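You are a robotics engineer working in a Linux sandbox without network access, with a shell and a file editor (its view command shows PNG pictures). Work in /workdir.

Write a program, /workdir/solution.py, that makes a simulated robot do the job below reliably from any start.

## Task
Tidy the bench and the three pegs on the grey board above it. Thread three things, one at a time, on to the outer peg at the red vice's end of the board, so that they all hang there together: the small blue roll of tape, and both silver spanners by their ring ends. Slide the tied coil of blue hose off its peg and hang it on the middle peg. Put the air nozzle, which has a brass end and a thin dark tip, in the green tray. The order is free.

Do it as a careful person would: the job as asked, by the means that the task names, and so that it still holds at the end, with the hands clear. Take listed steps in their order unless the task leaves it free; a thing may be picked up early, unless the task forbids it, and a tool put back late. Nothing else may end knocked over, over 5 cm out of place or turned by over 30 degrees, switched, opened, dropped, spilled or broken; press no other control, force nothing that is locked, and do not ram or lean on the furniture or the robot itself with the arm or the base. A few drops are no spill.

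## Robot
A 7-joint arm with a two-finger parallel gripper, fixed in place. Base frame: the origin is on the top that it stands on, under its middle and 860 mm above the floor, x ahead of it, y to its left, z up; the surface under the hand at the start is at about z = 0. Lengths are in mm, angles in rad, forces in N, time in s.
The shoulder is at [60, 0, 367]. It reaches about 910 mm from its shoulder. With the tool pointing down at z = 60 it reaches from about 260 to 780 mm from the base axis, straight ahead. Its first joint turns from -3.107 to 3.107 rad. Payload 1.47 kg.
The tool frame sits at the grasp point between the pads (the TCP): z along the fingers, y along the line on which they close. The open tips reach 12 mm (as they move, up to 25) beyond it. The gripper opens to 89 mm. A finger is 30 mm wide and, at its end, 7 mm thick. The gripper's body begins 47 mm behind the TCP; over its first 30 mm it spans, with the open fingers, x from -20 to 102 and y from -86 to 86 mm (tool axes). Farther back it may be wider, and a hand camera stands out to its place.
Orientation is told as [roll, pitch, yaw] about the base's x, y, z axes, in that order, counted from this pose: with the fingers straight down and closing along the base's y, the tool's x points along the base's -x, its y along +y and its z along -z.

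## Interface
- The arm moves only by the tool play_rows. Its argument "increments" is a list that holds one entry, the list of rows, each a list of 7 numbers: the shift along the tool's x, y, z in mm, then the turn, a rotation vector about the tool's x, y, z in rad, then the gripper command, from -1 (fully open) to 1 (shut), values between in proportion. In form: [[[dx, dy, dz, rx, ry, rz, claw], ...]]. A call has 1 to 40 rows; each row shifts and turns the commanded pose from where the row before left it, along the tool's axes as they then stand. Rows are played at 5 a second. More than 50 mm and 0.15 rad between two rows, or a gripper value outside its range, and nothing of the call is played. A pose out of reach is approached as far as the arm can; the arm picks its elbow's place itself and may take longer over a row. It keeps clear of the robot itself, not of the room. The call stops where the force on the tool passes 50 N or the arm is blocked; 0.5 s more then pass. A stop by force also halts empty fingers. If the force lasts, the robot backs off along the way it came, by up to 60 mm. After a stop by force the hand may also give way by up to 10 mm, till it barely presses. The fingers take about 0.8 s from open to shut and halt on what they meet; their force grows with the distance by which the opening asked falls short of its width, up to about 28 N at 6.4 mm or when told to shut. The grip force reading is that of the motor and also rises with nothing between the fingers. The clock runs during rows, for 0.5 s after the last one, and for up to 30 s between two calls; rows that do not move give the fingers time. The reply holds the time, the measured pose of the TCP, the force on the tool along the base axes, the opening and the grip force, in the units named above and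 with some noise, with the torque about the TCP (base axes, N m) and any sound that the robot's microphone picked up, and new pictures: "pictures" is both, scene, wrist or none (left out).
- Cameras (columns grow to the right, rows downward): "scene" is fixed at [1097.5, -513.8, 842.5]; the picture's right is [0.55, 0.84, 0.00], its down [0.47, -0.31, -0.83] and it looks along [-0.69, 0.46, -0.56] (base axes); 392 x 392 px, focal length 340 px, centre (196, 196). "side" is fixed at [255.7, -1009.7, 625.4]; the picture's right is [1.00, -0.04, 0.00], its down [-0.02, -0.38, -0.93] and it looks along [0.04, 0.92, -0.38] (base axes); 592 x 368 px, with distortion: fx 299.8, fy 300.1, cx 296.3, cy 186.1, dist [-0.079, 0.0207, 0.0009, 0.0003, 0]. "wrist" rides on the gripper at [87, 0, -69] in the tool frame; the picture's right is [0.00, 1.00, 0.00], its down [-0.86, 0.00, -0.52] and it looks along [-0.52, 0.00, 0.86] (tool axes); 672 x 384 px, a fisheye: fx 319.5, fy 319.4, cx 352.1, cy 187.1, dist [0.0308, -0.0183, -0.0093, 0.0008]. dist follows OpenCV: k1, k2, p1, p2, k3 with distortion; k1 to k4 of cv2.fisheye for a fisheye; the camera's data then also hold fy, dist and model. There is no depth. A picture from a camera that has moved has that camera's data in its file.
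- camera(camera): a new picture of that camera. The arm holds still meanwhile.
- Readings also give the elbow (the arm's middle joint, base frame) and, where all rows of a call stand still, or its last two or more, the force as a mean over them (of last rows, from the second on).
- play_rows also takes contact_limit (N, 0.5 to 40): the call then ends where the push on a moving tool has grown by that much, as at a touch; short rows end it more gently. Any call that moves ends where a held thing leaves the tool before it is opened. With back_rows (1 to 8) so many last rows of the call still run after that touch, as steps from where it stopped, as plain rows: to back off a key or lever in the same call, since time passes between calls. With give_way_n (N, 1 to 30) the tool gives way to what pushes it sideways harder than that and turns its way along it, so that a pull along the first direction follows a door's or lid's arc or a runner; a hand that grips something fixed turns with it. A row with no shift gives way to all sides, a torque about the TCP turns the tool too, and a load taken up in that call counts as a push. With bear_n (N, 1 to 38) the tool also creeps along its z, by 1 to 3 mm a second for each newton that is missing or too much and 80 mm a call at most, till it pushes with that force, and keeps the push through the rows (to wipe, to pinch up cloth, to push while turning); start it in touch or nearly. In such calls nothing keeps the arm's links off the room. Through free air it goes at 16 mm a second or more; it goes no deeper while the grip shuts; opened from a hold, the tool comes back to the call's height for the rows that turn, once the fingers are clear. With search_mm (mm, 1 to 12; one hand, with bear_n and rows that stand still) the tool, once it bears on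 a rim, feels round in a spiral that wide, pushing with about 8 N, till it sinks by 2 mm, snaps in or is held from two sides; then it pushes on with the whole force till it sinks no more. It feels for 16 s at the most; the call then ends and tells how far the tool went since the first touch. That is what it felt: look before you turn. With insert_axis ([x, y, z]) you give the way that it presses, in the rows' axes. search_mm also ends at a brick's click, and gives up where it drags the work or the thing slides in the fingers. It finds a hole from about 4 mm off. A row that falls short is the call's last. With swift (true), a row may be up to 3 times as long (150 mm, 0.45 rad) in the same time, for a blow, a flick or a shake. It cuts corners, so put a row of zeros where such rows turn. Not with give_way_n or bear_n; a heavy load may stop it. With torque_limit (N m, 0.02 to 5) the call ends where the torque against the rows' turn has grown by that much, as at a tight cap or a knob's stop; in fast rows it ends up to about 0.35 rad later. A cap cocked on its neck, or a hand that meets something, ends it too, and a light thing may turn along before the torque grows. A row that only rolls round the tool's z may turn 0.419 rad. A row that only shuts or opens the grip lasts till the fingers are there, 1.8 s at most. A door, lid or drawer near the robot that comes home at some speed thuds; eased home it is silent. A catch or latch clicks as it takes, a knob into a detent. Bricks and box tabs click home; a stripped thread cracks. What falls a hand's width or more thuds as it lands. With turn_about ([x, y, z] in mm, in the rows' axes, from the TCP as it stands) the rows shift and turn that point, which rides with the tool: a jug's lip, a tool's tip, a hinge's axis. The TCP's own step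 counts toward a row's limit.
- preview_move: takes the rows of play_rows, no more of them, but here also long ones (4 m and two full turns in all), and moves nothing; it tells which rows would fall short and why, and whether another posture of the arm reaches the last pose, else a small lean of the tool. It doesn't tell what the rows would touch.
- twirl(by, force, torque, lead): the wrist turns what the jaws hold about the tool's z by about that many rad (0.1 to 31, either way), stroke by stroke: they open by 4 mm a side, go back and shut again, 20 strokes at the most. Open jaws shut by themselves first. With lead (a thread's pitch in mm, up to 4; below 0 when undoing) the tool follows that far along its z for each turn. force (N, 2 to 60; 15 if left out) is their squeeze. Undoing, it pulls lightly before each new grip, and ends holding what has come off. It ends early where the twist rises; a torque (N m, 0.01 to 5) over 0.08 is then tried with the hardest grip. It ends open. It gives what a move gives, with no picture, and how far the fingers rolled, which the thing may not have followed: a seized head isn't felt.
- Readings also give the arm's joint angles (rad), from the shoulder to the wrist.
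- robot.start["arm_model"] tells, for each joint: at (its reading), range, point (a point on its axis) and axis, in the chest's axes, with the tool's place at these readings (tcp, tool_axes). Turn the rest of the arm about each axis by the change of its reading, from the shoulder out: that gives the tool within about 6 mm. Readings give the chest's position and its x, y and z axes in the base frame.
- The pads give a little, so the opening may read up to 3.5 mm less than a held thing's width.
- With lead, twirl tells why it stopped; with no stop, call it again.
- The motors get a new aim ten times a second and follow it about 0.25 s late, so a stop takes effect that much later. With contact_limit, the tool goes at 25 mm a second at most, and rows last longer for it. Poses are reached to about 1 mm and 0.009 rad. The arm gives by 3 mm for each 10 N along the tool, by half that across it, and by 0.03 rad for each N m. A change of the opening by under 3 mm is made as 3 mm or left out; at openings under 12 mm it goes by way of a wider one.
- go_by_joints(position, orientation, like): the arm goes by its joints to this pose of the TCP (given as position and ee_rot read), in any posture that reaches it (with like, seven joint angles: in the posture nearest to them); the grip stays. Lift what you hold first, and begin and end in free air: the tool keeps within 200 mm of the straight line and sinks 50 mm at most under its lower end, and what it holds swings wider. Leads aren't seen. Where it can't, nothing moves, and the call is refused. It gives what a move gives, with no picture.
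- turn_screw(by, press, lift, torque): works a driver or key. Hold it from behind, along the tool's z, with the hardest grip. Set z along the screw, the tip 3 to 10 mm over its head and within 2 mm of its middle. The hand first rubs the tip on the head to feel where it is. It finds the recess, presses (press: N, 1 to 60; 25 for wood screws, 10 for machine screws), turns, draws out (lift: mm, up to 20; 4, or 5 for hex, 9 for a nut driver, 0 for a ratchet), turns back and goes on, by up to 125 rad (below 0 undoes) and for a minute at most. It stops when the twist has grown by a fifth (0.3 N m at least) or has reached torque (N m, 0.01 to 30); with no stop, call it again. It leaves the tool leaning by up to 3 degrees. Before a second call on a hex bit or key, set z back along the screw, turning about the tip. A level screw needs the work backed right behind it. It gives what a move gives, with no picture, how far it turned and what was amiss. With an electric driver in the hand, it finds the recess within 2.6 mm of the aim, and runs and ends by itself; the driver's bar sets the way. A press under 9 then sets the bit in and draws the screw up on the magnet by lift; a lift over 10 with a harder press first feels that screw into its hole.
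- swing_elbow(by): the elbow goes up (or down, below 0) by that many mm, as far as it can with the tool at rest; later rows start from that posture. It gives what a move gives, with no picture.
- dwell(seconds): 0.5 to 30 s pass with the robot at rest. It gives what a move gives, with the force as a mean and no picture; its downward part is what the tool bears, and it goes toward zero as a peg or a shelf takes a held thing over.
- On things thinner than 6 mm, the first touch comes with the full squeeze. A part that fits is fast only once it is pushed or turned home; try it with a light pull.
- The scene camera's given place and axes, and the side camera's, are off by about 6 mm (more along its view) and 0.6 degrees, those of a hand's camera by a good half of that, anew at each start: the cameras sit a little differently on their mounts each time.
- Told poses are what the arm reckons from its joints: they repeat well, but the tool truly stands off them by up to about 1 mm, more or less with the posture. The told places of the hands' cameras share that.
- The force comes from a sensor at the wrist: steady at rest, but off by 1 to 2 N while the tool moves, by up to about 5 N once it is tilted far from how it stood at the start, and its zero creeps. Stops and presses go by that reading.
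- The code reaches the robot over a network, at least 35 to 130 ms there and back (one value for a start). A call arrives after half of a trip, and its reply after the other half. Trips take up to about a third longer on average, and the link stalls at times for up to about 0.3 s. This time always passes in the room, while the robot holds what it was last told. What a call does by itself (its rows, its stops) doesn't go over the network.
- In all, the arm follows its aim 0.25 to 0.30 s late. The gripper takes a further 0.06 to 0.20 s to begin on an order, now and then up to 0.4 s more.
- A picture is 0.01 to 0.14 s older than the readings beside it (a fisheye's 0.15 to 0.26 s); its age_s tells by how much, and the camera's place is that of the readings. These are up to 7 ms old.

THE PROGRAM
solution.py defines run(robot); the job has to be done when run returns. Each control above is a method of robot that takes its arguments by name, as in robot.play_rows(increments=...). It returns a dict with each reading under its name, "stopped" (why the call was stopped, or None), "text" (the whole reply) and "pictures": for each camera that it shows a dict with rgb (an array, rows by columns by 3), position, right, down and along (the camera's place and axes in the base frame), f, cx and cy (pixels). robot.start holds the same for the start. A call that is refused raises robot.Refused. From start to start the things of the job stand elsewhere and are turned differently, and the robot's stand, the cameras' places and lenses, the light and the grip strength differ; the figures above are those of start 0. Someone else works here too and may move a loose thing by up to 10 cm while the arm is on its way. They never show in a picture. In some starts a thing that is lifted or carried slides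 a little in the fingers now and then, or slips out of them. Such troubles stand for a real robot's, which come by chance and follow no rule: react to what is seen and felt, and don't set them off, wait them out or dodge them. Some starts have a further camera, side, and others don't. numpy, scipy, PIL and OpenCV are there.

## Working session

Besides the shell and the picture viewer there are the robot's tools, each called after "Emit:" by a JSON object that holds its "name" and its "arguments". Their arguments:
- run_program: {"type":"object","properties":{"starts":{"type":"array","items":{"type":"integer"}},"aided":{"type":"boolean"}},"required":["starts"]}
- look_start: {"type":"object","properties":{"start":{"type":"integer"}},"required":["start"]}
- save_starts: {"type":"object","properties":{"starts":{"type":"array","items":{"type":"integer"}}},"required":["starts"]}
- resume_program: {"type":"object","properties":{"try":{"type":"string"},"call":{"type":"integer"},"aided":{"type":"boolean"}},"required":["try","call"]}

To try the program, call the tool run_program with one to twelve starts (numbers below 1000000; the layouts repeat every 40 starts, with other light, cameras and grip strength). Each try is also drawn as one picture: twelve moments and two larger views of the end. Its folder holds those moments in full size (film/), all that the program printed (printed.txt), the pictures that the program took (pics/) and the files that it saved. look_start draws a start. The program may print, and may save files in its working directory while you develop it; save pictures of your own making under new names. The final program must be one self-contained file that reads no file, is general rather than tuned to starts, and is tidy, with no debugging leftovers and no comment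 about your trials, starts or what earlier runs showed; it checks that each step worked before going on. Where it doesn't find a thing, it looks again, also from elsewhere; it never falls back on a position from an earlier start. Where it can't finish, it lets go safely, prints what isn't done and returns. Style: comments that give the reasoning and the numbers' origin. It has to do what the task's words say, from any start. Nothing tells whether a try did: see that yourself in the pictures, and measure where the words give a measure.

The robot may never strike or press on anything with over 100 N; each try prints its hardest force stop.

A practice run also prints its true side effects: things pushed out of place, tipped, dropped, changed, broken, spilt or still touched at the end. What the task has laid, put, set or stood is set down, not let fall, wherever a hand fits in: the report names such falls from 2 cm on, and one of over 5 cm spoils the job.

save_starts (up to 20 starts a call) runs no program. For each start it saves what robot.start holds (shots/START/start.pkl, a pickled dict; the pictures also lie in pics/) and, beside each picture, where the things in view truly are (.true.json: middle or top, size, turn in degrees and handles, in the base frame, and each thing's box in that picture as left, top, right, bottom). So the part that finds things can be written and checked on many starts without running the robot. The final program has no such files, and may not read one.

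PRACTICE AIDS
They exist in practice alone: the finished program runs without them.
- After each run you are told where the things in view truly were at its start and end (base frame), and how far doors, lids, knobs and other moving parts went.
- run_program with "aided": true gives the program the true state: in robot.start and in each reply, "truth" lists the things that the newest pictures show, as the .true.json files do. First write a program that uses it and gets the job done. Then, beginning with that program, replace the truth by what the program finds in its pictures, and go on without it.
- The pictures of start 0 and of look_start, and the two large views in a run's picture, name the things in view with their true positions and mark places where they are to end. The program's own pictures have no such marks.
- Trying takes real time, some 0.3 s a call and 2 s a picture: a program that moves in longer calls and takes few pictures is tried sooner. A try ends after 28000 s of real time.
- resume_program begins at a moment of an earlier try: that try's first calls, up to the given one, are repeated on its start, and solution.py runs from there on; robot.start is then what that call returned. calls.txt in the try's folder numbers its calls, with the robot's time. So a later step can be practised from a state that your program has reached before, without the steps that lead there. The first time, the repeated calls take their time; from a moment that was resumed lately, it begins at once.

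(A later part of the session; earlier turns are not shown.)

Emit:
{"name": "run_program", "arguments": {"starts": [1030,1031,1032,1033,1034,1035,1036,1037,1038,1039,1067,1061]}}

```text
start 1030: the program ran to its end; ended at 916 s after 507 calls; force stops 0; side effects: none; picture: runs/060_start1030/film.png
truly, at the start (base frame, mm): insulating tape middle [388.0, 13.0, 10.0], turned 75.0 degrees; right peg top [470.0, 580.0, 463.0], turned 0.0 degrees; spanner middle [305.0, 108.0, 4.0], turned -167.0 degrees; spanner middle [542.0, 114.0, 4.0], turned -35.0 degrees; tied hose coil middle [150.0, 582.0, 405.0], turned 0.0 degrees; middle peg top [310.0, 580.0, 463.0], turned 0.0 degrees; brass air nozzle middle [340.0, 244.0, 7.0], turned 85.0 degrees; green pass tray middle [527.0, -89.0, 15.0], turned -72.0 degrees
truly, at the end (base frame, mm): insulating tape middle [469.0, 571.0, 446.0], turned 18.0 degrees; right peg top [470.0, 580.0, 463.0], turned 0.0 degrees; spanner middle [471.0, 601.0, 380.0], turned -55.0 degrees; spanner middle [471.0, 589.0, 380.0], turned -53.0 degrees; tied hose coil middle [309.0, 592.0, 405.0], turned 0.0 degrees; middle peg top [310.0, 580.0, 463.0], turned 0.0 degrees; brass air nozzle middle [531.0, -90.0, 11.0], turned 66.0 degrees; green pass tray middle [527.0, -89.0, 15.0], turned -72.0 degrees; gauge plunger middle [340.0, 350.0, 125.0], slid to -0.0 (shut 0.0, open 40.0); throttle knob middle [110.0, 385.0, 41.0], turned to 90.0 degrees (shut -90.0, open 90.0)
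truly, parts that move: gauge plunger slides from 0 (shut) to 40 (open) mm: -0 at the start, -0 to -0 on the way, -0 at the end; hand valve lever turns from -20 (shut) to 20 (open) degrees: -20 at the start, -20 to -20 on the way, -20 at the end; vice jaw slides from 0 (shut) to 80 (open) mm: -0 at the start, -0 to -0 on the way, -0 at the end; vice screw bar turns from 0 (shut) to 200 (open) degrees: -0 at the start, -0 to -0 on the way, -0 at the end; red air valve lever turns from 90 (shut) to 0 (open) degrees: 0 at the start, 0 to 0 on the way, 0 at the end; test cylinder rod slides from 0 (shut) to 60 (open) mm: 0 at the start, 0 to 0 on the way, 0 at the end; throttle knob turns from -90 (shut) to 90 (open) degrees: 90 at the start, 90 to 90 on the way, 90 at the end
 323.4    ! begin() Failed('the held thing left the tool; the commanded pose is now the measured one')
 487.5    ! begin() Failed('the held thing left the tool; the commanded pose is now the measured one')
 652.8   ! take(tape ) Failed('the fingers came down on something beside the tape')
 916.0  END views 62 cpu 133

start 1031: the program ran to its end; ended at 944 s after 530 calls; force stops 0; side effects: none; picture: runs/060_start1031/film.png
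truly, at the start (base frame, mm): insulating tape middle [305.0, -322.0, 10.0], turned -25.0 degrees; right peg top [778.0, 43.0, 463.0], turned -45.0 degrees; spanner middle [215.0, -79.0, 4.0], turned 49.0 degrees; spanner middle [456.0, -213.0, 4.0], turned -9.0 degrees; tied hose coil middle [553.0, 271.0, 405.0], turned -45.0 degrees; middle peg top [665.0, 156.0, 463.0], turned -45.0 degrees; brass air nozzle middle [596.0, -165.0, 7.0], turned -93.0 degrees; green pass tray middle [382.0, -426.0, 15.0], turned 119.0 degrees
truly, at the end (base frame, mm): insulating tape middle [771.0, 36.0, 446.0], turned -45.0 degrees; right peg top [778.0, 43.0, 463.0], turned -45.0 degrees; spanner middle [783.0, 48.0, 380.0], turned -121.0 degrees; spanner middle [794.0, 58.0, 380.0], turned -95.0 degrees; tied hose coil middle [675.0, 165.0, 405.0], turned -45.0 degrees; middle peg top [665.0, 156.0, 463.0], turned -45.0 degrees; brass air nozzle middle [379.0, -433.0, 11.0], turned -102.0 degrees; green pass tray middle [382.0, -426.0, 15.0], turned 119.0 degrees; gauge plunger middle [523.0, -28.0, 125.0], slid to -0.0 (shut 0.0, open 40.0); throttle knob middle [385.0, 159.0, 41.0], turned to 90.0 degrees (shut -90.0, open 90.0); test cylinder rod middle [427.0, 223.0, 40.0], slid to 0.0 (shut 0.0, open 60.0)
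truly, parts that move: gauge plunger slides from 0 (shut) to 40 (open) mm: -0 at the start, -0 to -0 on the way, -0 at the end; hand valve lever turns from -20 (shut) to 20 (open) degrees: -20 at the start, -20 to -20 on the way, -20 at the end; throttle knob turns from -90 (shut) to 90 (open) degrees: 90 at the start, 90 to 90 on the way, 90 at the end; test cylinder rod slides from 0 (shut) to 60 (open) mm: 0 at the start, 0 to 0 on the way, 0 at the end; red air valve lever turns from 90 (shut) to 0 (open) degrees: 0 at the start, 0 to 0 on the way, 0 at the end; vice jaw slides from 0 (shut) to 80 (open) mm: -0 at the start, -0 to -0 on the way, -0 at the end; blue release sleeve slides from 0 (shut) to 5 (open) mm: -0 at the start, -0 to -0 on the way, -0 at the end; vice screw bar turns from 0 (shut) to 200 (open) degrees: -0 at the start, -0 to -0 on the way, -0 at the end
 435.1   ! take(spanner ) Failed('the fingers stand 0 mm apart, so they have not got the spanner')
 943.5  END views 55 cpu 120

start 1032: the program ran to its end; ended at 672 s after 373 calls; force stops 0; side effects: none; picture: runs/060_start1032/film.png
truly, at the start (base frame, mm): insulating tape middle [337.0, -67.0, 10.0], turned -126.0 degrees; right peg top [470.0, 580.0, 463.0], turned 0.0 degrees; spanner middle [219.0, 145.0, 4.0], turned 27.0 degrees; spanner middle [469.0, 156.0, 4.0], turned 50.0 degrees; tied hose coil middle [150.0, 582.0, 405.0], turned 0.0 degrees; middle peg top [310.0, 580.0, 463.0], turned 0.0 degrees; brass air nozzle middle [564.0, 320.0, 7.0], turned 78.0 degrees; green pass tray middle [508.0, -15.0, 15.0], turned -39.0 degrees
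truly, at the end (base frame, mm): insulating tape middle [470.0, 572.0, 446.0], turned -3.0 degrees; right peg top [470.0, 580.0, 463.0], turned 0.0 degrees; spanner middle [471.0, 585.0, 380.0], turned -52.0 degrees; spanner middle [471.0, 605.0, 380.0], turned 9.0 degrees; tied hose coil middle [312.0, 592.0, 405.0], turned 0.0 degrees; middle peg top [310.0, 580.0, 463.0], turned 0.0 degrees; brass air nozzle middle [511.0, -18.0, 11.0], turned 100.0 degrees; green pass tray middle [509.0, -15.0, 15.0], turned -39.0 degrees; gauge plunger middle [340.0, 350.0, 125.0], slid to -0.0 (shut 0.0, open 40.0); throttle knob middle [110.0, 385.0, 41.0], turned to 90.0 degrees (shut -90.0, open 90.0); test cylinder rod middle [94.0, 460.0, 40.0], slid to 0.0 (shut 0.0, open 60.0)
truly, parts that move: gauge plunger slides from 0 (shut) to 40 (open) mm: -0 at the start, -0 to -0 on the way, -0 at the end; hand valve lever turns from -20 (shut) to 20 (open) degrees: -20 at the start, -20 to -20 on the way, -20 at the end; vice jaw slides from 0 (shut) to 80 (open) mm: -0 at the start, -0 to -0 on the way, -0 at the end; red air valve lever turns from 90 (shut) to 0 (open) degrees: 0 at the start, 0 to 0 on the way, 0 at the end; test cylinder rod slides from 0 (shut) to 60 (open) mm: 0 at the start, 0 to 0 on the way, 0 at the end; throttle knob turns from -90 (shut) to 90 (open) degrees: 90 at the start, 90 to 90 on the way, 90 at the end; vice screw bar turns from 0 (shut) to 200 (open) degrees: -0 at the start, -0 to -0 on the way, -0 at the end
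 671.9  END views 47 cpu 74

start 1033: the program ran to its end; ended at 895 s after 472 calls; force stops 0; side effects: none; picture: runs/060_start1033/film.png
truly, at the start (base frame, mm): insulating tape middle [375.0, -12.0, 10.0], turned 134.0 degrees; right peg top [470.0, 580.0, 463.0], turned 0.0 degrees; spanner middle [267.0, 57.0, 4.0], turned -98.0 degrees; spanner middle [561.0, 165.0, 4.0], turned 46.0 degrees; tied hose coil middle [150.0, 582.0, 405.0], turned 0.0 degrees; middle peg top [310.0, 580.0, 463.0], turned 0.0 degrees; brass air nozzle middle [512.0, 351.0, 7.0], turned -14.0 degrees; green pass tray middle [572.0, -30.0, 15.0], turned -26.0 degrees
truly, at the end (base frame, mm): insulating tape middle [470.0, 570.0, 446.0], turned 179.0 degrees; right peg top [470.0, 580.0, 463.0], turned 0.0 degrees; spanner middle [471.0, 601.0, 380.0], turned -60.0 degrees; spanner middle [469.0, 588.0, 380.0], turned -125.0 degrees; tied hose coil middle [309.0, 593.0, 405.0], turned 0.0 degrees; middle peg top [310.0, 580.0, 463.0], turned 0.0 degrees; brass air nozzle middle [579.0, -37.0, 11.0], turned -70.0 degrees; green pass tray middle [572.0, -30.0, 15.0], turned -26.0 degrees; gauge plunger middle [340.0, 350.0, 125.0], slid to -0.0 (shut 0.0, open 40.0); throttle knob middle [110.0, 385.0, 41.0], turned to 90.0 degrees (shut -90.0, open 90.0)
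truly, parts that move: red air valve lever turns from 90 (shut) to 0 (open) degrees: 0 at the start, 0 to 0 on the way, 0 at the end; gauge plunger slides from 0 (shut) to 40 (open) mm: -0 at the start, -0 to -0 on the way, -0 at the end; hand valve lever turns from -20 (shut) to 20 (open) degrees: -20 at the start, -20 to -20 on the way, -20 at the end; vice jaw slides from 0 (shut) to 80 (open) mm: -0 at the start, -0 to -0 on the way, -0 at the end; test cylinder rod slides from 0 (shut) to 60 (open) mm: 0 at the start, 0 to 0 on the way, 0 at the end; throttle knob turns from -90 (shut) to 90 (open) degrees: 90 at the start, 90 to 90 on the way, 90 at the end; vice screw bar turns from 0 (shut) to 200 (open) degrees: -0 at the start, -0 to -0 on the way, -0 at the end
 444.4   ! thread(39.50) Failed('stopped in row 1: the held thing left the tool; the commanded pose is now the measured one')
 548.1    ! begin() Failed('the held thing left the tool; the commanded pose is now the measured one')
 616.1    ! begin() Failed('the held thing left the tool; the commanded pose is now the measured one')
 895.3  END views 61 cpu 108

start 1034: the program ran to its end; ended at 674 s after 357 calls; force stops 0; side effects: none; picture: runs/060_start1034/film.png
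truly, at the start (base frame, mm): insulating tape middle [327.0, -131.0, 10.0], turned -149.0 degrees; right peg top [672.0, 149.0, 463.0], turned -45.0 degrees; spanner middle [169.0, 77.0, 4.0], turned 158.0 degrees; spanner middle [428.0, -109.0, 4.0], turned -45.0 degrees; tied hose coil middle [447.0, 377.0, 405.0], turned -45.0 degrees; middle peg top [559.0, 262.0, 463.0], turned -45.0 degrees; brass air nozzle middle [542.0, 213.0, 7.0], turned 150.0 degrees; green pass tray middle [260.0, -372.0, 15.0], turned 87.0 degrees
truly, at the end (base frame, mm): insulating tape middle [665.0, 142.0, 446.0], turned 136.0 degrees; right peg top [672.0, 149.0, 463.0], turned -45.0 degrees; spanner middle [678.0, 153.0, 380.0], turned -98.0 degrees; spanner middle [688.0, 164.0, 380.0], turned -100.0 degrees; tied hose coil middle [565.0, 267.0, 405.0], turned -45.0 degrees; middle peg top [559.0, 262.0, 463.0], turned -45.0 degrees; brass air nozzle middle [258.0, -369.0, 11.0], turned 44.0 degrees; green pass tray middle [260.0, -372.0, 15.0], turned 87.0 degrees; gauge plunger middle [417.0, 78.0, 125.0], slid to -0.0 (shut 0.0, open 40.0); vice jaw middle [799.0, -134.0, 70.0], slid to -0.0 (shut 0.0, open 80.0); vice screw bar middle [852.0, -187.0, 46.0], turned to -0.0 degrees (shut 0.0, open 200.0)
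truly, parts that move: gauge plunger slides from 0 (shut) to 40 (open) mm: -0 at the start, -0 to -0 on the way, -0 at the end; hand valve lever turns from -20 (shut) to 20 (open) degrees: -20 at the start, -20 to -20 on the way, -20 at the end; vice jaw slides from 0 (shut) to 80 (open) mm: -0 at the start, -0 to -0 on the way, -0 at the end; vice screw bar turns from 0 (shut) to 200 (open) degrees: -0 at the start, -0 to -0 on the way, -0 at the end; red air valve lever turns from 90 (shut) to 0 (open) degrees: 0 at the start, 0 to 0 on the way, 0 at the end; test cylinder rod slides from 0 (shut) to 60 (open) mm: 0 at the start, 0 to 0 on the way, 0 at the end; throttle knob turns from -90 (shut) to 90 (open) degrees: 90 at the start, 90 to 90 on the way, 90 at the end; blue release sleeve slides from 0 (shut) to 5 (open) mm: -0 at the start, -0 to -0 on the way, -0 at the end
 674.3  END views 53 cpu 97

start 1035: the program ran to its end; ended at 1654 s after 802 calls; force stops 0; side effects: none; picture: runs/060_start1035/film.png
truly, at the start (base frame, mm): insulating tape middle [399.0, -90.0, 10.0], turned 10.0 degrees; right peg top [570.0, 580.0, 463.0], turned 0.0 degrees; spanner middle [295.0, 33.0, 4.0], turned 135.0 degrees; spanner middle [539.0, 149.0, 4.0], turned -47.0 degrees; tied hose coil middle [250.0, 582.0, 405.0], turned 0.0 degrees; middle peg top [410.0, 580.0, 463.0], turned 0.0 degrees; brass air nozzle middle [635.0, 388.0, 7.0], turned -173.0 degrees; green pass tray middle [529.0, -94.0, 15.0], turned 14.0 degrees
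truly, at the end (base frame, mm): insulating tape middle [570.0, 572.0, 446.0], turned 1.0 degrees; right peg top [570.0, 580.0, 463.0], turned 0.0 degrees; spanner middle [571.0, 601.0, 380.0], turned -59.0 degrees; spanner middle [569.0, 589.0, 380.0], turned -126.0 degrees; tied hose coil middle [411.0, 595.0, 405.0], turned 0.0 degrees; middle peg top [410.0, 580.0, 463.0], turned 0.0 degrees; brass air nozzle middle [533.0, -91.0, 11.0], turned 152.0 degrees; green pass tray middle [529.0, -94.0, 15.0], turned 13.0 degrees; gauge plunger middle [440.0, 350.0, 125.0], slid to -0.0 (shut 0.0, open 40.0); throttle knob middle [210.0, 385.0, 41.0], turned to 90.0 degrees (shut -90.0, open 90.0)
truly, parts that move: gauge plunger slides from 0 (shut) to 40 (open) mm: -0 at the start, -0 to -0 on the way, -0 at the end; hand valve lever turns from -20 (shut) to 20 (open) degrees: -20 at the start, -20 to -20 on the way, -20 at the end; vice jaw slides from 0 (shut) to 80 (open) mm: -0 at the start, -0 to -0 on the way, -0 at the end; vice screw bar turns from 0 (shut) to 200 (open) degrees: -0 at the start, -0 to -0 on the way, -0 at the end; red air valve lever turns from 90 (shut) to 0 (open) degrees: 0 at the start, 0 to 0 on the way, 0 at the end; test cylinder rod slides from 0 (shut) to 60 (open) mm: 0 at the start, 0 to 0 on the way, 0 at the end; throttle knob turns from -90 (shut) to 90 (open) degrees: 90 at the start, 90 to 90 on the way, 90 at the end; blue release sleeve slides from 0 (shut) to 5 (open) mm: -0 at the start, -0 to -0 on the way, -0 at the end
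 commanded pose is now the measured one')
 413.5   ! take(spanner ) Failed('stopped in row 7: the held thing left the tool; the commanded pose is now the measured one')
 483.4   ! take(spanner ) Failed('stopped in row 9: the held thing left the tool; the commanded pose is now the measured one')
 565.0    ! begin() Failed('the held thing left the tool; the commanded pose is now the measured one')
 638.8   ! take(spanner ) Failed('the fingers stand 0 mm apart, so they have not got the spanner')
 944.1    ! begin() Failed('the held thing left the tool; the commanded pose is now the measured one')
1014.1    ! begin() Failed('the held thing left the tool; the commanded pose is now the measured one')
1157.1   ! thread(39.50) Failed("the spanner's ring is not to be seen in the hand")
1300.5   ! thread(39.50) Failed("the spanner's ring is not to be seen in the hand")
1653.7  END views 98 cpu 273

start 1036: the program ran to its end; ended at 631 s after 360 calls; force stops 0; side effects: none; picture: runs/060_start1036/film.png
truly, at the start (base frame, mm): insulating tape middle [260.0, -113.0, 10.0], turned -82.0 degrees; right peg top [742.0, 78.0, 463.0], turned -45.0 degrees; spanner middle [226.0, -36.0, 4.0], turned 44.0 degrees; spanner middle [472.0, -259.0, 4.0], turned 136.0 degrees; tied hose coil middle [518.0, 306.0, 405.0], turned -45.0 degrees; middle peg top [629.0, 191.0, 463.0], turned -45.0 degrees; brass air nozzle middle [616.0, -140.0, 7.0], turned 161.0 degrees; green pass tray middle [436.0, -551.0, 15.0], turned 180.0 degrees
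truly, at the end (base frame, mm): insulating tape middle [738.0, 73.0, 446.0], turned -45.0 degrees; right peg top [742.0, 78.0, 463.0], turned -45.0 degrees; spanner middle [749.0, 84.0, 380.0], turned -96.0 degrees; spanner middle [759.0, 93.0, 380.0], turned -101.0 degrees; tied hose coil middle [634.0, 195.0, 405.0], turned -45.0 degrees; middle peg top [629.0, 191.0, 463.0], turned -45.0 degrees; brass air nozzle middle [441.0, -550.0, 11.0], turned 138.0 degrees; green pass tray middle [436.0, -552.0, 15.0], turned 180.0 degrees; gauge plunger middle [488.0, 7.0, 125.0], slid to -0.0 (shut 0.0, open 40.0); throttle knob middle [350.0, 195.0, 41.0], turned to 90.0 degrees (shut -90.0, open 90.0)
truly, parts that move: gauge plunger slides from 0 (shut) to 40 (open) mm: -0 at the start, -0 to -0 on the way, -0 at the end; hand valve lever turns from -20 (shut) to 20 (open) degrees: -20 at the start, -20 to -20 on the way, -20 at the end; vice jaw slides from 0 (shut) to 80 (open) mm: -0 at the start, -0 to -0 on the way, -0 at the end; vice screw bar turns from 0 (shut) to 200 (open) degrees: -0 at the start, -0 to -0 on the way, -0 at the end; red air valve lever turns from 90 (shut) to 0 (open) degrees: 0 at the start, 0 to 0 on the way, 0 at the end; test cylinder rod slides from 0 (shut) to 60 (open) mm: 0 at the start, 0 to 0 on the way, 0 at the end; throttle knob turns from -90 (shut) to 90 (open) degrees: 90 at the start, 90 to 90 on the way, 90 at the end; blue release sleeve slides from 0 (shut) to 5 (open) mm: -0 at the start, -0 to -0 on the way, -0 at the end
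 631.2  END views 47 cpu 68

start 1037: the program ran to its end; ended at 1903 s after 894 calls; force stops 0; side effects: none; picture: runs/060_start1037/film.png
truly, at the start (base frame, mm): insulating tape middle [412.0, -87.0, 10.0], turned -28.0 degrees; right peg top [470.0, 580.0, 463.0], turned 0.0 degrees; spanner middle [320.0, 63.0, 4.0], turned 172.0 degrees; spanner middle [558.0, 140.0, 4.0], turned -97.0 degrees; tied hose coil middle [150.0, 582.0, 405.0], turned 0.0 degrees; middle peg top [310.0, 580.0, 463.0], turned 0.0 degrees; brass air nozzle middle [478.0, 126.0, 7.0], turned -42.0 degrees; green pass tray middle [607.0, -58.0, 15.0], turned 14.0 degrees
truly, at the end (base frame, mm): insulating tape middle [470.0, 572.0, 446.0], turned 0.0 degrees; right peg top [470.0, 580.0, 463.0], turned 0.0 degrees; spanner middle [471.0, 588.0, 380.0], turned -57.0 degrees; spanner middle [471.0, 600.0, 380.0], turned -47.0 degrees; tied hose coil middle [311.0, 592.0, 405.0], turned 0.0 degrees; middle peg top [310.0, 580.0, 463.0], turned 0.0 degrees; brass air nozzle middle [606.0, -53.0, 11.0], turned -124.0 degrees; green pass tray middle [608.0, -58.0, 15.0], turned 14.0 degrees; gauge plunger middle [340.0, 350.0, 125.0], slid to -0.0 (shut 0.0, open 40.0); throttle knob middle [110.0, 385.0, 41.0], turned to 90.0 degrees (shut -90.0, open 90.0)
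truly, parts that move: gauge plunger slides from 0 (shut) to 40 (open) mm: -0 at the start, -0 to -0 on the way, -0 at the end; hand valve lever turns from -20 (shut) to 20 (open) degrees: -20 at the start, -20 to -20 on the way, -20 at the end; vice jaw slides from 0 (shut) to 80 (open) mm: -0 at the start, -0 to -0 on the way, -0 at the end; red air valve lever turns from 90 (shut) to 0 (open) degrees: 0 at the start, 0 to 0 on the way, 0 at the end; test cylinder rod slides from 0 (shut) to 60 (open) mm: 0 at the start, 0 to 0 on the way, 0 at the end; throttle knob turns from -90 (shut) to 90 (open) degrees: 90 at the start, 90 to 90 on the way, 90 at the end; blue release sleeve slides from 0 (shut) to 5 (open) mm: -0 at the start, -0 to -0 on the way, -0 at the end; vice screw bar turns from 0 (shut) to 200 (open) degrees: -0 at the start, -0 to -0 on the way, -0 at the end
 328.8    ! begin() Failed('the held thing left the tool; the commanded pose is now the measured one')
 424.8   ! thread(52.50) Failed('stopped in row 4: the held thing left the tool; the commanded pose is now the measured one')
1149.5   ! take(spanner ) Failed('the spanner was never where it had been seen')
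1903.4  END views 142 cpu 599

start 1038: the program ran to its end; ended at 930 s after 466 calls; force stops 0; side effects: none; picture: runs/060_start1038/film.png
truly, at the start (base frame, mm): insulating tape middle [310.0, -86.0, 10.0], turned 60.0 degrees; right peg top [520.0, 580.0, 463.0], turned 0.0 degrees; spanner middle [225.0, 136.0, 4.0], turned -14.0 degrees; spanner middle [523.0, 91.0, 4.0], turned 164.0 degrees; tied hose coil middle [200.0, 582.0, 405.0], turned 0.0 degrees; middle peg top [360.0, 580.0, 463.0], turned 0.0 degrees; brass air nozzle middle [485.0, 539.0, 7.0], turned -171.0 degrees; green pass tray middle [426.0, -88.0, 15.0], turned -174.0 degrees
truly, at the end (base frame, mm): insulating tape middle [520.0, 571.0, 446.0], turned 0.0 degrees; right peg top [520.0, 580.0, 463.0], turned 0.0 degrees; spanner middle [521.0, 588.0, 380.0], turned -50.0 degrees; spanner middle [521.0, 602.0, 380.0], turned -62.0 degrees; tied hose coil middle [359.0, 592.0, 405.0], turned 0.0 degrees; middle peg top [360.0, 580.0, 463.0], turned 0.0 degrees; brass air nozzle middle [426.0, -90.0, 11.0], turned -131.0 degrees; green pass tray middle [426.0, -88.0, 15.0], turned -174.0 degrees; gauge plunger middle [390.0, 350.0, 125.0], slid to -0.0 (shut 0.0, open 40.0); throttle knob middle [160.0, 385.0, 41.0], turned to 90.0 degrees (shut -90.0, open 90.0)
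truly, parts that move: gauge plunger slides from 0 (shut) to 40 (open) mm: -0 at the start, -0 to -0 on the way, -0 at the end; hand valve lever turns from -20 (shut) to 20 (open) degrees: -20 at the start, -20 to -20 on the way, -20 at the end; vice jaw slides from 0 (shut) to 80 (open) mm: -0 at the start, -0 to -0 on the way, -0 at the end; vice screw bar turns from 0 (shut) to 200 (open) degrees: -0 at the start, -0 to -0 on the way, -0 at the end; red air valve lever turns from 90 (shut) to 0 (open) degrees: 0 at the start, 0 to 0 on the way, 0 at the end; test cylinder rod slides from 0 (shut) to 60 (open) mm: 0 at the start, 0 to 0 on the way, 0 at the end; throttle knob turns from -90 (shut) to 90 (open) degrees: 90 at the start, 90 to 90 on the way, 90 at the end; blue release sleeve slides from 0 (shut) to 5 (open) mm: -0 at the start, -0 to -0 on the way, -0 at the end
 286.9   ! take(nozzle ) Failed('stopped in row 14: the held thing left the tool; the commanded pose is now the measured one')
 528.8    ! begin() Failed('the held thing left the tool; the commanded pose is now the measured one')
 930.2  END views 65 cpu 141

start 1039: the program ran to its end; ended at 705 s after 394 calls; force stops 0; side effects: none; picture: runs/060_start1039/film.png
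truly, at the start (base frame, mm): insulating tape middle [464.0, 105.0, 10.0], turned 108.0 degrees; right peg top [470.0, 580.0, 463.0], turned 0.0 degrees; spanner middle [194.0, 148.0, 4.0], turned -72.0 degrees; spanner middle [525.0, 190.0, 4.0], turned 0.0 degrees; tied hose coil middle [150.0, 582.0, 405.0], turned 0.0 degrees; middle peg top [310.0, 580.0, 463.0], turned 0.0 degrees; brass air nozzle middle [367.0, 488.0, 7.0], turned 142.0 degrees; green pass tray middle [601.0, -11.0, 15.0], turned 131.0 degrees
truly, at the end (base frame, mm): insulating tape middle [470.0, 573.0, 446.0], turned -180.0 degrees; right peg top [470.0, 580.0, 463.0], turned 0.0 degrees; spanner middle [471.0, 589.0, 380.0], turned -57.0 degrees; spanner middle [471.0, 603.0, 380.0], turned -46.0 degrees; tied hose coil middle [309.0, 590.0, 405.0], turned 0.0 degrees; middle peg top [310.0, 580.0, 463.0], turned 0.0 degrees; brass air nozzle middle [599.0, -24.0, 11.0], turned 91.0 degrees; green pass tray middle [600.0, -14.0, 15.0], turned 131.0 degrees; gauge plunger middle [340.0, 350.0, 125.0], slid to -0.0 (shut 0.0, open 40.0); throttle knob middle [110.0, 385.0, 41.0], turned to 90.0 degrees (shut -90.0, open 90.0)
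truly, parts that move: gauge plunger slides from 0 (shut) to 40 (open) mm: -0 at the start, -0 to -0 on the way, -0 at the end; hand valve lever turns from -20 (shut) to 20 (open) degrees: -20 at the start, -20 to -20 on the way, -20 at the end; vice jaw slides from 0 (shut) to 80 (open) mm: -0 at the start, -0 to -0 on the way, -0 at the end; red air valve lever turns from 90 (shut) to 0 (open) degrees: 0 at the start, 0 to 0 on the way, 0 at the end; test cylinder rod slides from 0 (shut) to 60 (open) mm: 0 at the start, 0 to 0 on the way, 0 at the end; throttle knob turns from -90 (shut) to 90 (open) degrees: 90 at the start, 90 to 90 on the way, 90 at the end; blue release sleeve slides from 0 (shut) to 5 (open) mm: -0 at the start, -0 to -0 on the way, -0 at the end; vice screw bar turns from 0 (shut) to 200 (open) degrees: -0 at the start, -0 to -0 on the way, -0 at the end
 705.3  END views 53 cpu 100

start 1067: the program ran to its end; ended at 2370 s after 1150 calls; force stops 0; side effects: spanner on the floor; picture: runs/060_start1067/film.png
truly, at the start (base frame, mm): insulating tape middle [281.0, 178.0, 10.0], turned 144.0 degrees; right peg top [502.0, -318.0, 463.0], turned -135.0 degrees; spanner middle [431.0, 205.0, 4.0], turned 89.0 degrees; spanner middle [310.0, -10.0, 4.0], turned 92.0 degrees; tied hose coil middle [730.0, -94.0, 405.0], turned -135.0 degrees; middle peg top [615.0, -205.0, 463.0], turned -135.0 degrees; brass air nozzle middle [431.0, -185.0, 7.0], turned 5.0 degrees; green pass tray middle [189.0, 88.0, 15.0], turned -46.0 degrees
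truly, at the end (base frame, mm): insulating tape middle [506.0, -322.0, 446.0], turned 45.0 degrees; right peg top [502.0, -318.0, 463.0], turned -135.0 degrees; spanner middle [735.0, -411.0, -846.0], turned -21.0 degrees; spanner middle [518.0, -332.0, 380.0], turned 98.0 degrees; tied hose coil middle [620.0, -209.0, 405.0], turned -135.0 degrees; middle peg top [615.0, -205.0, 463.0], turned -135.0 degrees; brass air nozzle middle [194.0, 91.0, 11.0], turned -88.0 degrees; green pass tray middle [195.0, 89.0, 15.0], turned -46.0 degrees; gauge plunger middle [431.0, -64.0, 125.0], slid to -0.0 (shut 0.0, open 40.0); steel setting disc middle [445.0, 50.0, 5.0], turned -135.0 degrees; hand valve lever middle [688.0, 141.0, 94.0], turned to -20.0 degrees (shut -20.0, open 20.0); throttle knob middle [619.0, 74.0, 41.0], turned to 90.0 degrees (shut -90.0, open 90.0); flat screwdriver middle [594.0, 184.0, 15.0], turned -132.0 degrees; hex key middle [537.0, 311.0, 3.0], turned -127.0 degrees; test cylinder rod middle [683.0, 33.0, 40.0], slid to 0.0 (shut 0.0, open 60.0); air hose coupler middle [760.0, 223.0, 61.0], turned -135.0 degrees
truly, parts that move: gauge plunger slides from 0 (shut) to 40 (open) mm: -0 at the start, -0 to -0 on the way, -0 at the end; hand valve lever turns from -20 (shut) to 20 (open) degrees: -20 at the start, -20 to -20 on the way, -20 at the end; vice jaw slides from 0 (shut) to 80 (open) mm: -0 at the start, -0 to -0 on the way, -0 at the end; throttle knob turns from -90 (shut) to 90 (open) degrees: 90 at the start, 90 to 90 on the way, 90 at the end; test cylinder rod slides from 0 (shut) to 60 (open) mm: 0 at the start, 0 to 0 on the way, 0 at the end; red air valve lever turns from 90 (shut) to 0 (open) degrees: 0 at the start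, 0 to 0 on the way, 0 at the end; vice screw bar turns from 0 (shut) to 200 (open) degrees: -0 at the start, -0 to -0 on the way, -0 at the end; top tool cabinet drawer slides from 0 (shut) to 375 (open) mm: 0 at the start, 0 to 0 on the way, 0 at the end
ng left the tool; the commanded pose is now the measured one')
1141.6   ! take(spanner ) Failed('the fingers stand 19 mm apart, so they have not got the spanner')
1294.8    ! begin() Failed('the held thing left the tool; the commanded pose is now the measured one')
1400.9    ! begin() Failed('the held thing left the tool; the commanded pose is now the measured one')
1456.2   ! take(spanner ) Failed('stopped in row 4: the held thing left the tool; the commanded pose is now the measured one')
2167.0   ! take(spanner ) Missing('no spanner is to be seen on the bench')
2167.0  ! hang(spanner 2) Missing('no spanner is to be seen on the bench')
2369.8   ! take(spanner ) Missing('no spanner is to be seen on the bench')
2369.8  ! hang(spanner 2) Missing('no spanner is to be seen on the bench')
Not done: both spanners on the peg (no spanner is to be seen on the bench)
2369.8  END views 139 cpu 695

start 1061: the program ran to its end; ended at 617 s after 324 calls; force stops 0; side effects: none; picture: runs/060_start1061/film.png
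truly, at the start (base frame, mm): insulating tape middle [434.0, 14.0, 10.0], turned -71.0 degrees; right peg top [570.0, 580.0, 463.0], turned 0.0 degrees; spanner middle [244.0, 107.0, 4.0], turned -168.0 degrees; spanner middle [471.0, 207.0, 4.0], turned -65.0 degrees; tied hose coil middle [250.0, 582.0, 405.0], turned 0.0 degrees; middle peg top [410.0, 580.0, 463.0], turned 0.0 degrees; brass air nozzle middle [662.0, 286.0, 7.0], turned -143.0 degrees; green pass tray middle [629.0, 7.0, 15.0], turned 21.0 degrees
truly, at the end (base frame, mm): insulating tape middle [569.0, 573.0, 446.0], turned 0.0 degrees; right peg top [570.0, 580.0, 463.0], turned 0.0 degrees; spanner middle [571.0, 600.0, 380.0], turned -58.0 degrees; spanner middle [570.0, 588.0, 380.0], turned -69.0 degrees; tied hose coil middle [411.0, 591.0, 405.0], turned 0.0 degrees; middle peg top [410.0, 580.0, 463.0], turned 0.0 degrees; brass air nozzle middle [631.0, 8.0, 11.0], turned 160.0 degrees; green pass tray middle [630.0, 7.0, 15.0], turned 21.0 degrees; gauge plunger middle [440.0, 350.0, 125.0], slid to -0.0 (shut 0.0, open 40.0); throttle knob middle [210.0, 385.0, 41.0], turned to 90.0 degrees (shut -90.0, open 90.0); test cylinder rod middle [194.0, 460.0, 40.0], slid to 0.0 (shut 0.0, open 60.0)
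truly, parts that move: gauge plunger slides from 0 (shut) to 40 (open) mm: -0 at the start, -0 to -0 on the way, -0 at the end; hand valve lever turns from -20 (shut) to 20 (open) degrees: -20 at the start, -20 to -20 on the way, -20 at the end; vice jaw slides from 0 (shut) to 80 (open) mm: -0 at the start, -0 to -0 on the way, -0 at the end; vice screw bar turns from 0 (shut) to 200 (open) degrees: -0 at the start, -0 to -0 on the way, -0 at the end; red air valve lever turns from 90 (shut) to 0 (open) degrees: 0 at the start, 0 to 0 on the way, 0 at the end; test cylinder rod slides from 0 (shut) to 60 (open) mm: 0 at the start, 0 to 0 on the way, 0 at the end; throttle knob turns from -90 (shut) to 90 (open) degrees: 90 at the start, 90 to 90 on the way, 90 at the end; blue release sleeve slides from 0 (shut) to 5 (open) mm: -0 at the start, -0 to -0 on the way, -0 at the end
 616.9  END views 47 cpu 74
```

```bash
cd /workdir; grep -n -E "begin|thread|LETGO|HEARD|carry|stop:|round|> take|grip spanner" runs/060_start1067/log.txt | cut -c1-230 | sed -n 1,140p
```

```text
7: 108.8   begin() = Way(0.0 cr0.0 end=[ 496.7 -163.5  431.4] z=[ 71. -70.   0.] x45 n=8) 
8: 136.1   stop: stopped in row 11: the force on the tool changed by as much as was ask F [-0.4  1.1 -1.3] at [ 573.4 -240.4  430.1]
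13: 263.9   > take(nozzle )
14: 282.6    begin() = Way(1.9 cr0.1 end=[ 408.  -186.    30.4] z=[ 50.   3. -87.] x-177 n=3) 
17: 302.8     stop: stopped in row 8: the force on the tool changed by as much as was aske F [-0.7  0.5  1.1] at [ 416.1 -187.7   28.9]
20: 314.2    HEARD thud
21: 314.2    stop: stopped in row 17: the held thing left the tool; the commanded pose is F [-0.3  0.3 -0.1] at [ 371.4 -187.8  343.7]
25: 315.0   LETGO nozzle w 0.0 at [ 371.4 -187.7  343.5] z [-13.3  -1.  -99.1]
27: 335.1   round [ 371.4 -187.7  343.4] {'spanner': ['0.92 [311.8  -9.9]/-88', '0.90 [431.7 205. ]/-92'], 'tape': ['0.85 [280.8 177.1]/0'], 'nozzle': ['0.99 [ 277.4 -204.5]/14'], 'tray': ['0.80 [187.4  88.6]/134']}
29: 335.1   > take(nozzle )
30: 353.2    begin() = Way(0.0 cr0.0 end=[ 277.4 -204.5   26.3] z=[   0.    0. -100.] x14 n=3) 
33: 371.3     stop: stopped in row 8: the force on the tool changed by as much as was aske F [-0.5 -0.4  0.4] at [ 276.9 -204.3   25.1]
35: 376.0    stop: stopped in row 3: the held thing left the tool; the commanded pose is  F [-0.5 -0.3  0.2] at [ 276.2 -204.3   48.2]
39: 376.8   LETGO nozzle w 0.0 at [ 276.2 -204.3   48.2] z [  -0.2   -0.  -100. ]
40: 404.1   round [ 276.2 -204.3   48.2] {'spanner': ['0.92 [311.8  -9.9]/-88', '0.90 [431.7 205. ]/-92'], 'tape': ['0.85 [280.8 177.1]/0'], 'nozzle': ['0.96 [ 278.5 -204. ]/21'], 'tray': ['0.80 [187.4  88.6]/134']}
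42: 404.1   > take(nozzle )
43: 428.9    begin() = Way(0.0 cr0.0 end=[ 278.5 -204.    26.3] z=[   0.    0. -100.] x21 n=3) 
46: 448.1     stop: stopped in row 8: the force on the tool changed by as much as was aske F [-0.7 -0.7  0.6] at [ 277.2 -204.4   24.5]
48: 454.6    stop: stopped in row 9: the held thing left the tool; the commanded pose is  F [-0.8 -0.5 -0.1] at [ 277.2 -205.    95.8]
52: 455.4   LETGO nozzle w 0.0 at [ 277.3 -205.1   95.8] z [  -0.3   -0.4 -100. ]
53: 480.4   round [ 277.3 -205.    95.8] {'spanner': ['0.92 [311.8  -9.9]/-88', '0.91 [431.8 205.5]/-91'], 'tape': ['0.85 [280.8 177.1]/0'], 'nozzle': ['0.98 [ 244.6 -149.3]/37'], 'tray': ['0.80 [187.4  88.6]/134']}
55: 480.4   > take(nozzle )
56: 507.9    begin() = Way(0.0 cr0.0 end=[ 244.6 -149.3   26.3] z=[   0.    0. -100.] x37 n=3) 
59: 526.3     stop: stopped in row 8: the force on the tool changed by as much as was aske F [-1.1 -0.7  0.5] at [ 243.8 -150.3   25. ]
62: 537.1    carry dq 1.1 risk mean 0.12 max 0.26 zmax 308
63: 544.5   begin() = Way(1.0 cr0.3 end=[192.   89.6  28.7] z=[-26.  -1. -97.] x94 n=3) 
67: 562.1    stop: stopped in row 7: the force on the tool changed by as much as was aske F [-0.6 -0.7  0.2] at [193.6  90.1  31. ]
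73: 615.0    round [188.5  88.    0. ] {'spanner': ['0.94 [310. -12.]/-87', '0.91 [431.8 205.5]/-91'], 'tape': ['0.85 [280.8 177.1]/0'], 'nozzle': ['0.91 [194.4  94.6]/92'], 'tray': ['0.87 [188.5  88. ]/134']}
77: 615.0   > take(spanner )
78: 648.8    begin() = Way(0.0 cr0.0 end=[310.9 -32.   26.3] z=[   0.    0. -100.] x-87 n=3) 
81: 669.3     stop: stopped in row 7: the force on the tool changed by as much as was aske F [-0.4 -0.9  1.5] at [312.1 -31.4  24.9]
83: 674.1    stop: stopped in row 5: the held thing left the tool; the commanded pose is  F [-0.9 -0.9  0. ] at [311.8 -30.7  57.6]
87: 675.0   LETGO spanner w 0.0 at [311.8 -30.8  57.7] z [   0.5    0.2 -100. ]
88: 694.6   round [311.8 -30.8  57.6] {'spanner': ['0.94 [313.8 -13.5]/-84', '0.93 [431.2 203.6]/-91'], 'tape': ['0.86 [280.5 176.2]/0'], 'nozzle': ['0.91 [194.4  94.6]/92'], 'tray': ['0.87 [188.5  88. ]/134']}
90: 694.6   > take(spanner )
91: 720.2    begin() = Way(0.0 cr0.0 end=[315.9 -33.4  26.3] z=[   0.    0. -100.] x-84 n=3) 
94: 742.3     stop: stopped in row 7: the force on the tool changed by as much as was aske F [-0.9 -0.7  0.3] at [316.4 -32.9  25. ]
97: 750.0    grip spanner True w 13.2 f 28.1 moved [ 1.  -0.4  0. ] [0. 0. 0.]
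98: 753.8   > thread(52.50)
99: 753.8     carry dq 0.4 risk mean 0.05 max 0.06 zmax 391
100: 758.0     carry dq 2.2 risk mean 0.04 max 0.05 zmax 468
101: 770.2    begin() = Way(4.3 cr0.0 end=[ 502.7 -319.7  404.5] z=[ 70. -71.  -0.] x-67 n=12 back80/7) 
103: 772.2    grip spanner True w 13.2 f 27.2 moved [-4.9  0.6 -0.4] [0. 1. 0.]
104: 776.1    HEARD thud
105: 776.1    stop: stopped in row 7: the held thing left the tool; the commanded pose is  F [-0.7  0.6 -2.6] at [ 450.3 -265.9  416.4]
106: 776.1   ! thread(52.50) Failed('stopped in row 7: the held thing left the tool; the commanded pose is now the measured one')
109: 776.9   LETGO spanner w 0.0 at [ 450.2 -265.9  416.4] z [ 69.4 -70.7  13.9]
110: 794.8   round [ 450.2 -265.8  416.3] {'spanner': ['0.94 [ 335.1 -294. ]/-80', '0.93 [431.2 203.6]/-91'], 'tape': ['0.86 [280.5 176.2]/0'], 'nozzle': ['0.91 [194.4  94.6]/92'], 'tray': ['0.87 [188.5  88. ]/134']}
114: 811.7   > take(spanner )
115: 840.7    begin() = Way(0.8 cr0.0 end=[ 336.  -298.9   26.3] z=[   0.    0. -100.] x-80 n=3) 
118: 862.0     stop: stopped in row 8: the force on the tool changed by as much as was aske F [-0.8 -0.9  0.4] at [ 335.7 -298.6   24.7]
121: 869.6    grip spanner True w 13.6 f 27.6 moved [ 0.3 -0.6 -0.1] [0. 1. 0.]
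122: 873.3   > thread(52.50)
123: 873.3     carry dq 0.5 risk mean 0.11 max 0.15 zmax 419
124: 879.1     carry dq 1.5 risk mean 0.11 max 0.15 zmax 439
125: 887.5     carry dq 0.2 risk mean 0.04 max 0.06 zmax 423
126: 889.3    begin() = Way(3.8 cr0.0 end=[ 513.  -309.6  391.1] z=[ 70. -71.   2.] x-140 n=13 back80/14) 
128: 892.1    grip spanner True w 13.6 f 26.9 moved [-4.8  0.4 -0.1] [0. 0. 0.]
129: 896.0    HEARD thud
130: 896.0    stop: stopped in row 7: the held thing left the tool; the commanded pose is  F [-1.1  0.4 -2.9] at [ 466.2 -263.4  402.1]
131: 896.0   ! thread(52.50) Failed('stopped in row 7: the held thing left the tool; the commanded pose is now the measured one')
134: 896.8   LETGO spanner w 0.0 at [ 466.2 -263.4  402.1] z [ 67.4 -69.2  25.9]
135: 920.8   round [ 466.2 -263.4  402.1] {'spanner': ['0.94 [ 374.6 -241.6]/-65', '0.93 [431.2 203.6]/-91'], 'tape': ['0.86 [280.5 176.2]/0'], 'nozzle': ['0.91 [194.4  94.6]/92'], 'tray': ['0.87 [188.5  88. ]/134']}
139: 941.1   > take(spanner )
140: 969.0    begin() = Way(0.3 cr0.0 end=[ 382.9 -259.8   26.3] z=[   0.    0. -100.] x-65 n=3) 
143: 991.0     stop: stopped in row 8: the force on the tool changed by as much as was aske F [-0.8 -0.5  0.8] at [ 383.1 -260.7   24.8]
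146: 998.3    grip spanner True w 13.2 f 28.3 moved [ 0.8 -0.4  0. ] [0. 0. 0.]
147:1000.3    HEARD thud
148:1000.3    stop: stopped in row 7: the held thing left the tool; the commanded pose is  F [-0.7 -0.9 -0.3] at [ 354.4 -231.5  183. ]
152:1001.1   LETGO spanner w 0.0 at [ 354.7 -231.8  182.9] z [  2.1  -5.2 -99.8]
153:1013.6   round [ 354.8 -231.8  182.9] {'spanner': ['0.95 [ 351.4 -221.8]/-68', '0.93 [431.2 203.6]/-91'], 'tape': ['0.86 [280.5 176.2]/0'], 'nozzle': ['0.91 [194.4  94.6]/92'], 'tray': ['0.87 [188.5  88. ]/134']}
155:1013.6   > take(spanner )
156:1041.6    begin() = Way(0.3 cr0.0 end=[ 358.9 -240.3   26.3] z=[   0.    0. -100.] x-68 n=3) 
159:1063.8     stop: stopped in row 8: the force on the tool changed by as much as was aske F [-0.9 -0.6  0.4] at [ 358.4 -241.7   24.7]
162:1071.0    grip spanner True w 13.2 f 27.6 moved [ 0.4 -0.6  0. ] [0. 0. 0.]
163:1073.7    stop: stopped in row 11: the held thing left the tool; the commanded pose is F [-0.6 -0.9 -0.4] at [ 316.2 -197.9  232.5]
167:1074.5   LETGO spanner w 0.0 at [ 316.3 -197.8  232.6] z [  2.7  -7.5 -99.7]
168:1084.5   round [ 316.3 -197.8  232.5] {'spanner': ['0.93 [431.2 203.6]/-91', '0.92 [ 323.7 -182.1]/-43'], 'tape': ['0.86 [280.5 176.2]/0'], 'nozzle': ['0.91 [194.4  94.6]/92'], 'tray': ['0.87 [188.5  88. ]/134']}
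170:1084.5   > take(spanner )
171:1115.2    begin() = Way(0.0 cr0.0 end=[430.8 183.7  26.3] z=[   0.    0. -100.] x-91 n=3) 
174:1138.2     stop: stopped in row 8: the force on the tool changed by as much as was aske F [-0.6 -0.9 -0.1] at [432.1 184.   24.5]
180:1156.0   > take(spanner )
181:1206.7    round [432.3 203.6   0. ] {'spanner': ['0.95 [437.9 274.1]/-94', '0.92 [ 323.7 -182.1]/-43'], 'tape': ['0.88 [280.8 176.2]/0'], 'nozzle': ['0.91 [194.4  94.6]/92'], 'tray': ['0.87 [188.5  88. ]/134']}
182:1232.1    begin() = Way(0.4 cr0.0 end=[435.7 239.2  26.3] z=[   0.    0. -100.] x-94 n=3) 
185:1253.5     stop: stopped in row 9: the force on the tool changed by as much as was aske F [-0.5 -0.6  0.4] at [436.8 240.3  25.1]
188:1260.2    grip spanner True w 13.2 f 27.7 moved [ 0.8 -0.8  0. ] [0. 0. 0.]
189:1263.9   > thread(52.50)
190:1263.9     carry dq 1.3 risk mean 0.03 max 0.03 zmax 753
191:1273.9     carry dq 4.3 risk mean 0.05 max 0.13 zmax 832
192:1294.8     HEARD thud, thud
194:1294.8    ! begin() Failed('the held thing left the tool; the commanded pose is now the measured one')
195:1294.8   ! thread(52.50) Failed('the held thing left the tool; the commanded pose is now the measured one')
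198:1295.7   LETGO spanner w 0.0 at [ 468.5 -192.   425.8] z [ 68.8 -71.4 -12.7]
199:1333.6   round [ 468.5 -192.1  425.8] {'spanner': ['0.93 [ 324.1 -182.4]/-43'], 'tape': ['0.88 [280.8 176.2]/0'], 'nozzle': ['0.91 [194.4  94.6]/92'], 'tray': ['0.87 [188.5  88. ]/134']}
201:1333.6   > take(spanner )
202:1364.5    begin() = Way(0.0 cr0.0 end=[ 338.7 -196.1   26.3] z=[   0.    0. -100.] x-43 n=3) 
205:1385.3     stop: stopped in row 8: the force on the tool changed by as much as was aske F [-1.  -1.   0.2] at [ 338.3 -197.    24.8]
208:1393.1    grip spanner True w 13.2 f 27.7 moved [-0.2  0.   0. ] [0. 0. 0.]
209:1396.8   > thread(52.50)
210:1396.8     carry dq 1.5 risk mean 0.04 max 0.06 zmax 416
211:1400.9     HEARD thud
213:1400.9    ! begin() Failed('the held thing left the tool; the commanded pose is now the measured one')
214:1400.9   ! thread(52.50) Failed('the held thing left the tool; the commanded pose is now the measured one')
217:1401.7   LETGO spanner w 0.0 at [ 327.8 -209.1  329.1] z [ -2.6 -39.2 -92. ]
218:1407.4   round [ 327.8 -209.1  329. ] {'spanner': ['0.93 [ 313.6 -207.2]/-7'], 'tape': ['0.88 [280.8 176.2]/0'], 'nozzle': ['0.91 [194.4  94.6]/92'], 'tray': ['0.87 [188.5  88. ]/134']}
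220:1407.4   > take(spanner )
221:1429.3    begin() = Way(0.3 cr0.0 end=[ 333.4 -209.7   26.3] z=[   0.    0. -100.] x-7 n=3) 
224:1451.6     stop: stopped in row 8: the force on the tool changed by as much as was aske F [-1.2 -1.2  0.4] at [ 332.6 -211.3   24.9]
226:1456.2    stop: stopped in row 4: the held thing left the tool; the commanded pose is  F [-1.3 -1.  -0.4] at [ 332.1 -210.8   53.5]
230:1457.0   LETGO spanner w 0.0 at [ 332.1 -210.9   53.4] z [  -0.5   -0.1 -100. ]
231:1474.6   round [ 332.1 -210.9   53.4] {'spanner': ['0.95 [ 314.6 -208. ]/-8'], 'tape': ['0.88 [280.8 176.2]/0'], 'nozzle': ['0.91 [194.4  94.6]/92'], 'tray': ['0.87 [188.5  88. ]/134']}
233:1474.6   > take(spanner )
234:1504.5    begin() = Way(0.8 cr0.0 end=[ 335.2 -210.7   29.3] z=[-26.   3. -97.] x-8 n=3) 
237:1526.9     stop: stopped in row 8: the force on the tool changed by as much as was aske F [-1.2 -1.  -0.2] at [ 334.1 -211.8   27.6]
240:1534.3    grip spanner True w 13.2 f 27.2 moved [ 1.2  0.6 -0.3] [0. 0. 0.]
241:1538.5   > thread(52.50)
242:1538.5     carry dq 2.5 risk mean 0.12 max 0.58 zmax 490
243:1555.5     carry dq 1.5 risk mean 0.12 max 0.58 zmax 510
244:1565.5    begin() = Way(2.6 cr0.0 end=[ 501.3 -316.9  405.1] z=[ 68. -69. -26.] x-45 n=13 back80/14) 
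246:1568.3    grip spanner True w 12.8 f 28.0 moved [-10.1  -0.2   1.8] [0. 2. 0.]
247:1585.2    stop: stopped in row 8: the force on the tool changed by as much as was aske F [-1.   0.  -1.5] at [ 500.4 -316.5  410.3]
251:1602.7   > take(spanner )
256:1697.8    round [ 313.9 -207.7    0. ] {'spanner': [], 'tape': ['0.88 [280.8 176.2]/0'], 'nozzle': ['0.94 [193.4  94.6]/93'], 'tray': ['0.87 [188.5  88. ]/134']}
265:2129.0    begin() = Way(5.2 cr1.2 end=[575.1 -53.5  29.3] z=[ 19. -17. -97.] x138 n=3 unfit) 
267:2167.0    round [564.5 -43.9   0. ] {'spanner': [], 'tape': ['0.88 [280.8 176.2]/0'], 'nozzle': ['0.94 [193.4  94.6]/93'], 'tray': ['0.87 [188.5  88. ]/134', '0.56 [259.   94.4]/-2']}
271:2167.0   > take(tape )
272:2186.8    begin() = Way(0.8 cr0.0 end=[280.8 175.9  25.4] z=[ -4. -25. -97.] x80 n=3) 
275:2204.9     stop: stopped in row 8: the force on the tool changed by as much as was aske F [-0.3 -1.6  0.2] at [282.1 176.5  18.4]
278:2218.2   > thread(34)
279:2218.2     carry dq 2.4 risk mean 0.06 max 0.12 zmax 486
280:2231.7    begin() = Way(2.6 cr0.0 end=[ 494.2 -310.5  459.6] z=[ 68. -69. -26.] x-45 n=13 back80/14) 
282:2248.6    stop: stopped in row 14: the force on the tool changed by as much as was ask F [-0.3 -0.6 -1. ] at [ 494.5 -311.2  447.2]
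288:2309.1    round [188.5  88.    0. ] {'spanner': [], 'tape': [], 'nozzle': ['0.85 [194.6  96.4]/92'], 'tray': ['0.87 [188.5  88. ]/134', '0.56 [259.   94.4]/-2']}
294:2334.1   > take(spanner )
295:2369.8    round [564.5 -43.9   0. ] {'spanner': [], 'tape': [], 'nozzle': ['0.86 [189.8  95.2]/94'], 'tray': ['0.87 [188.5  88. ]/134', '0.56 [259.   94.4]/-2']}
```

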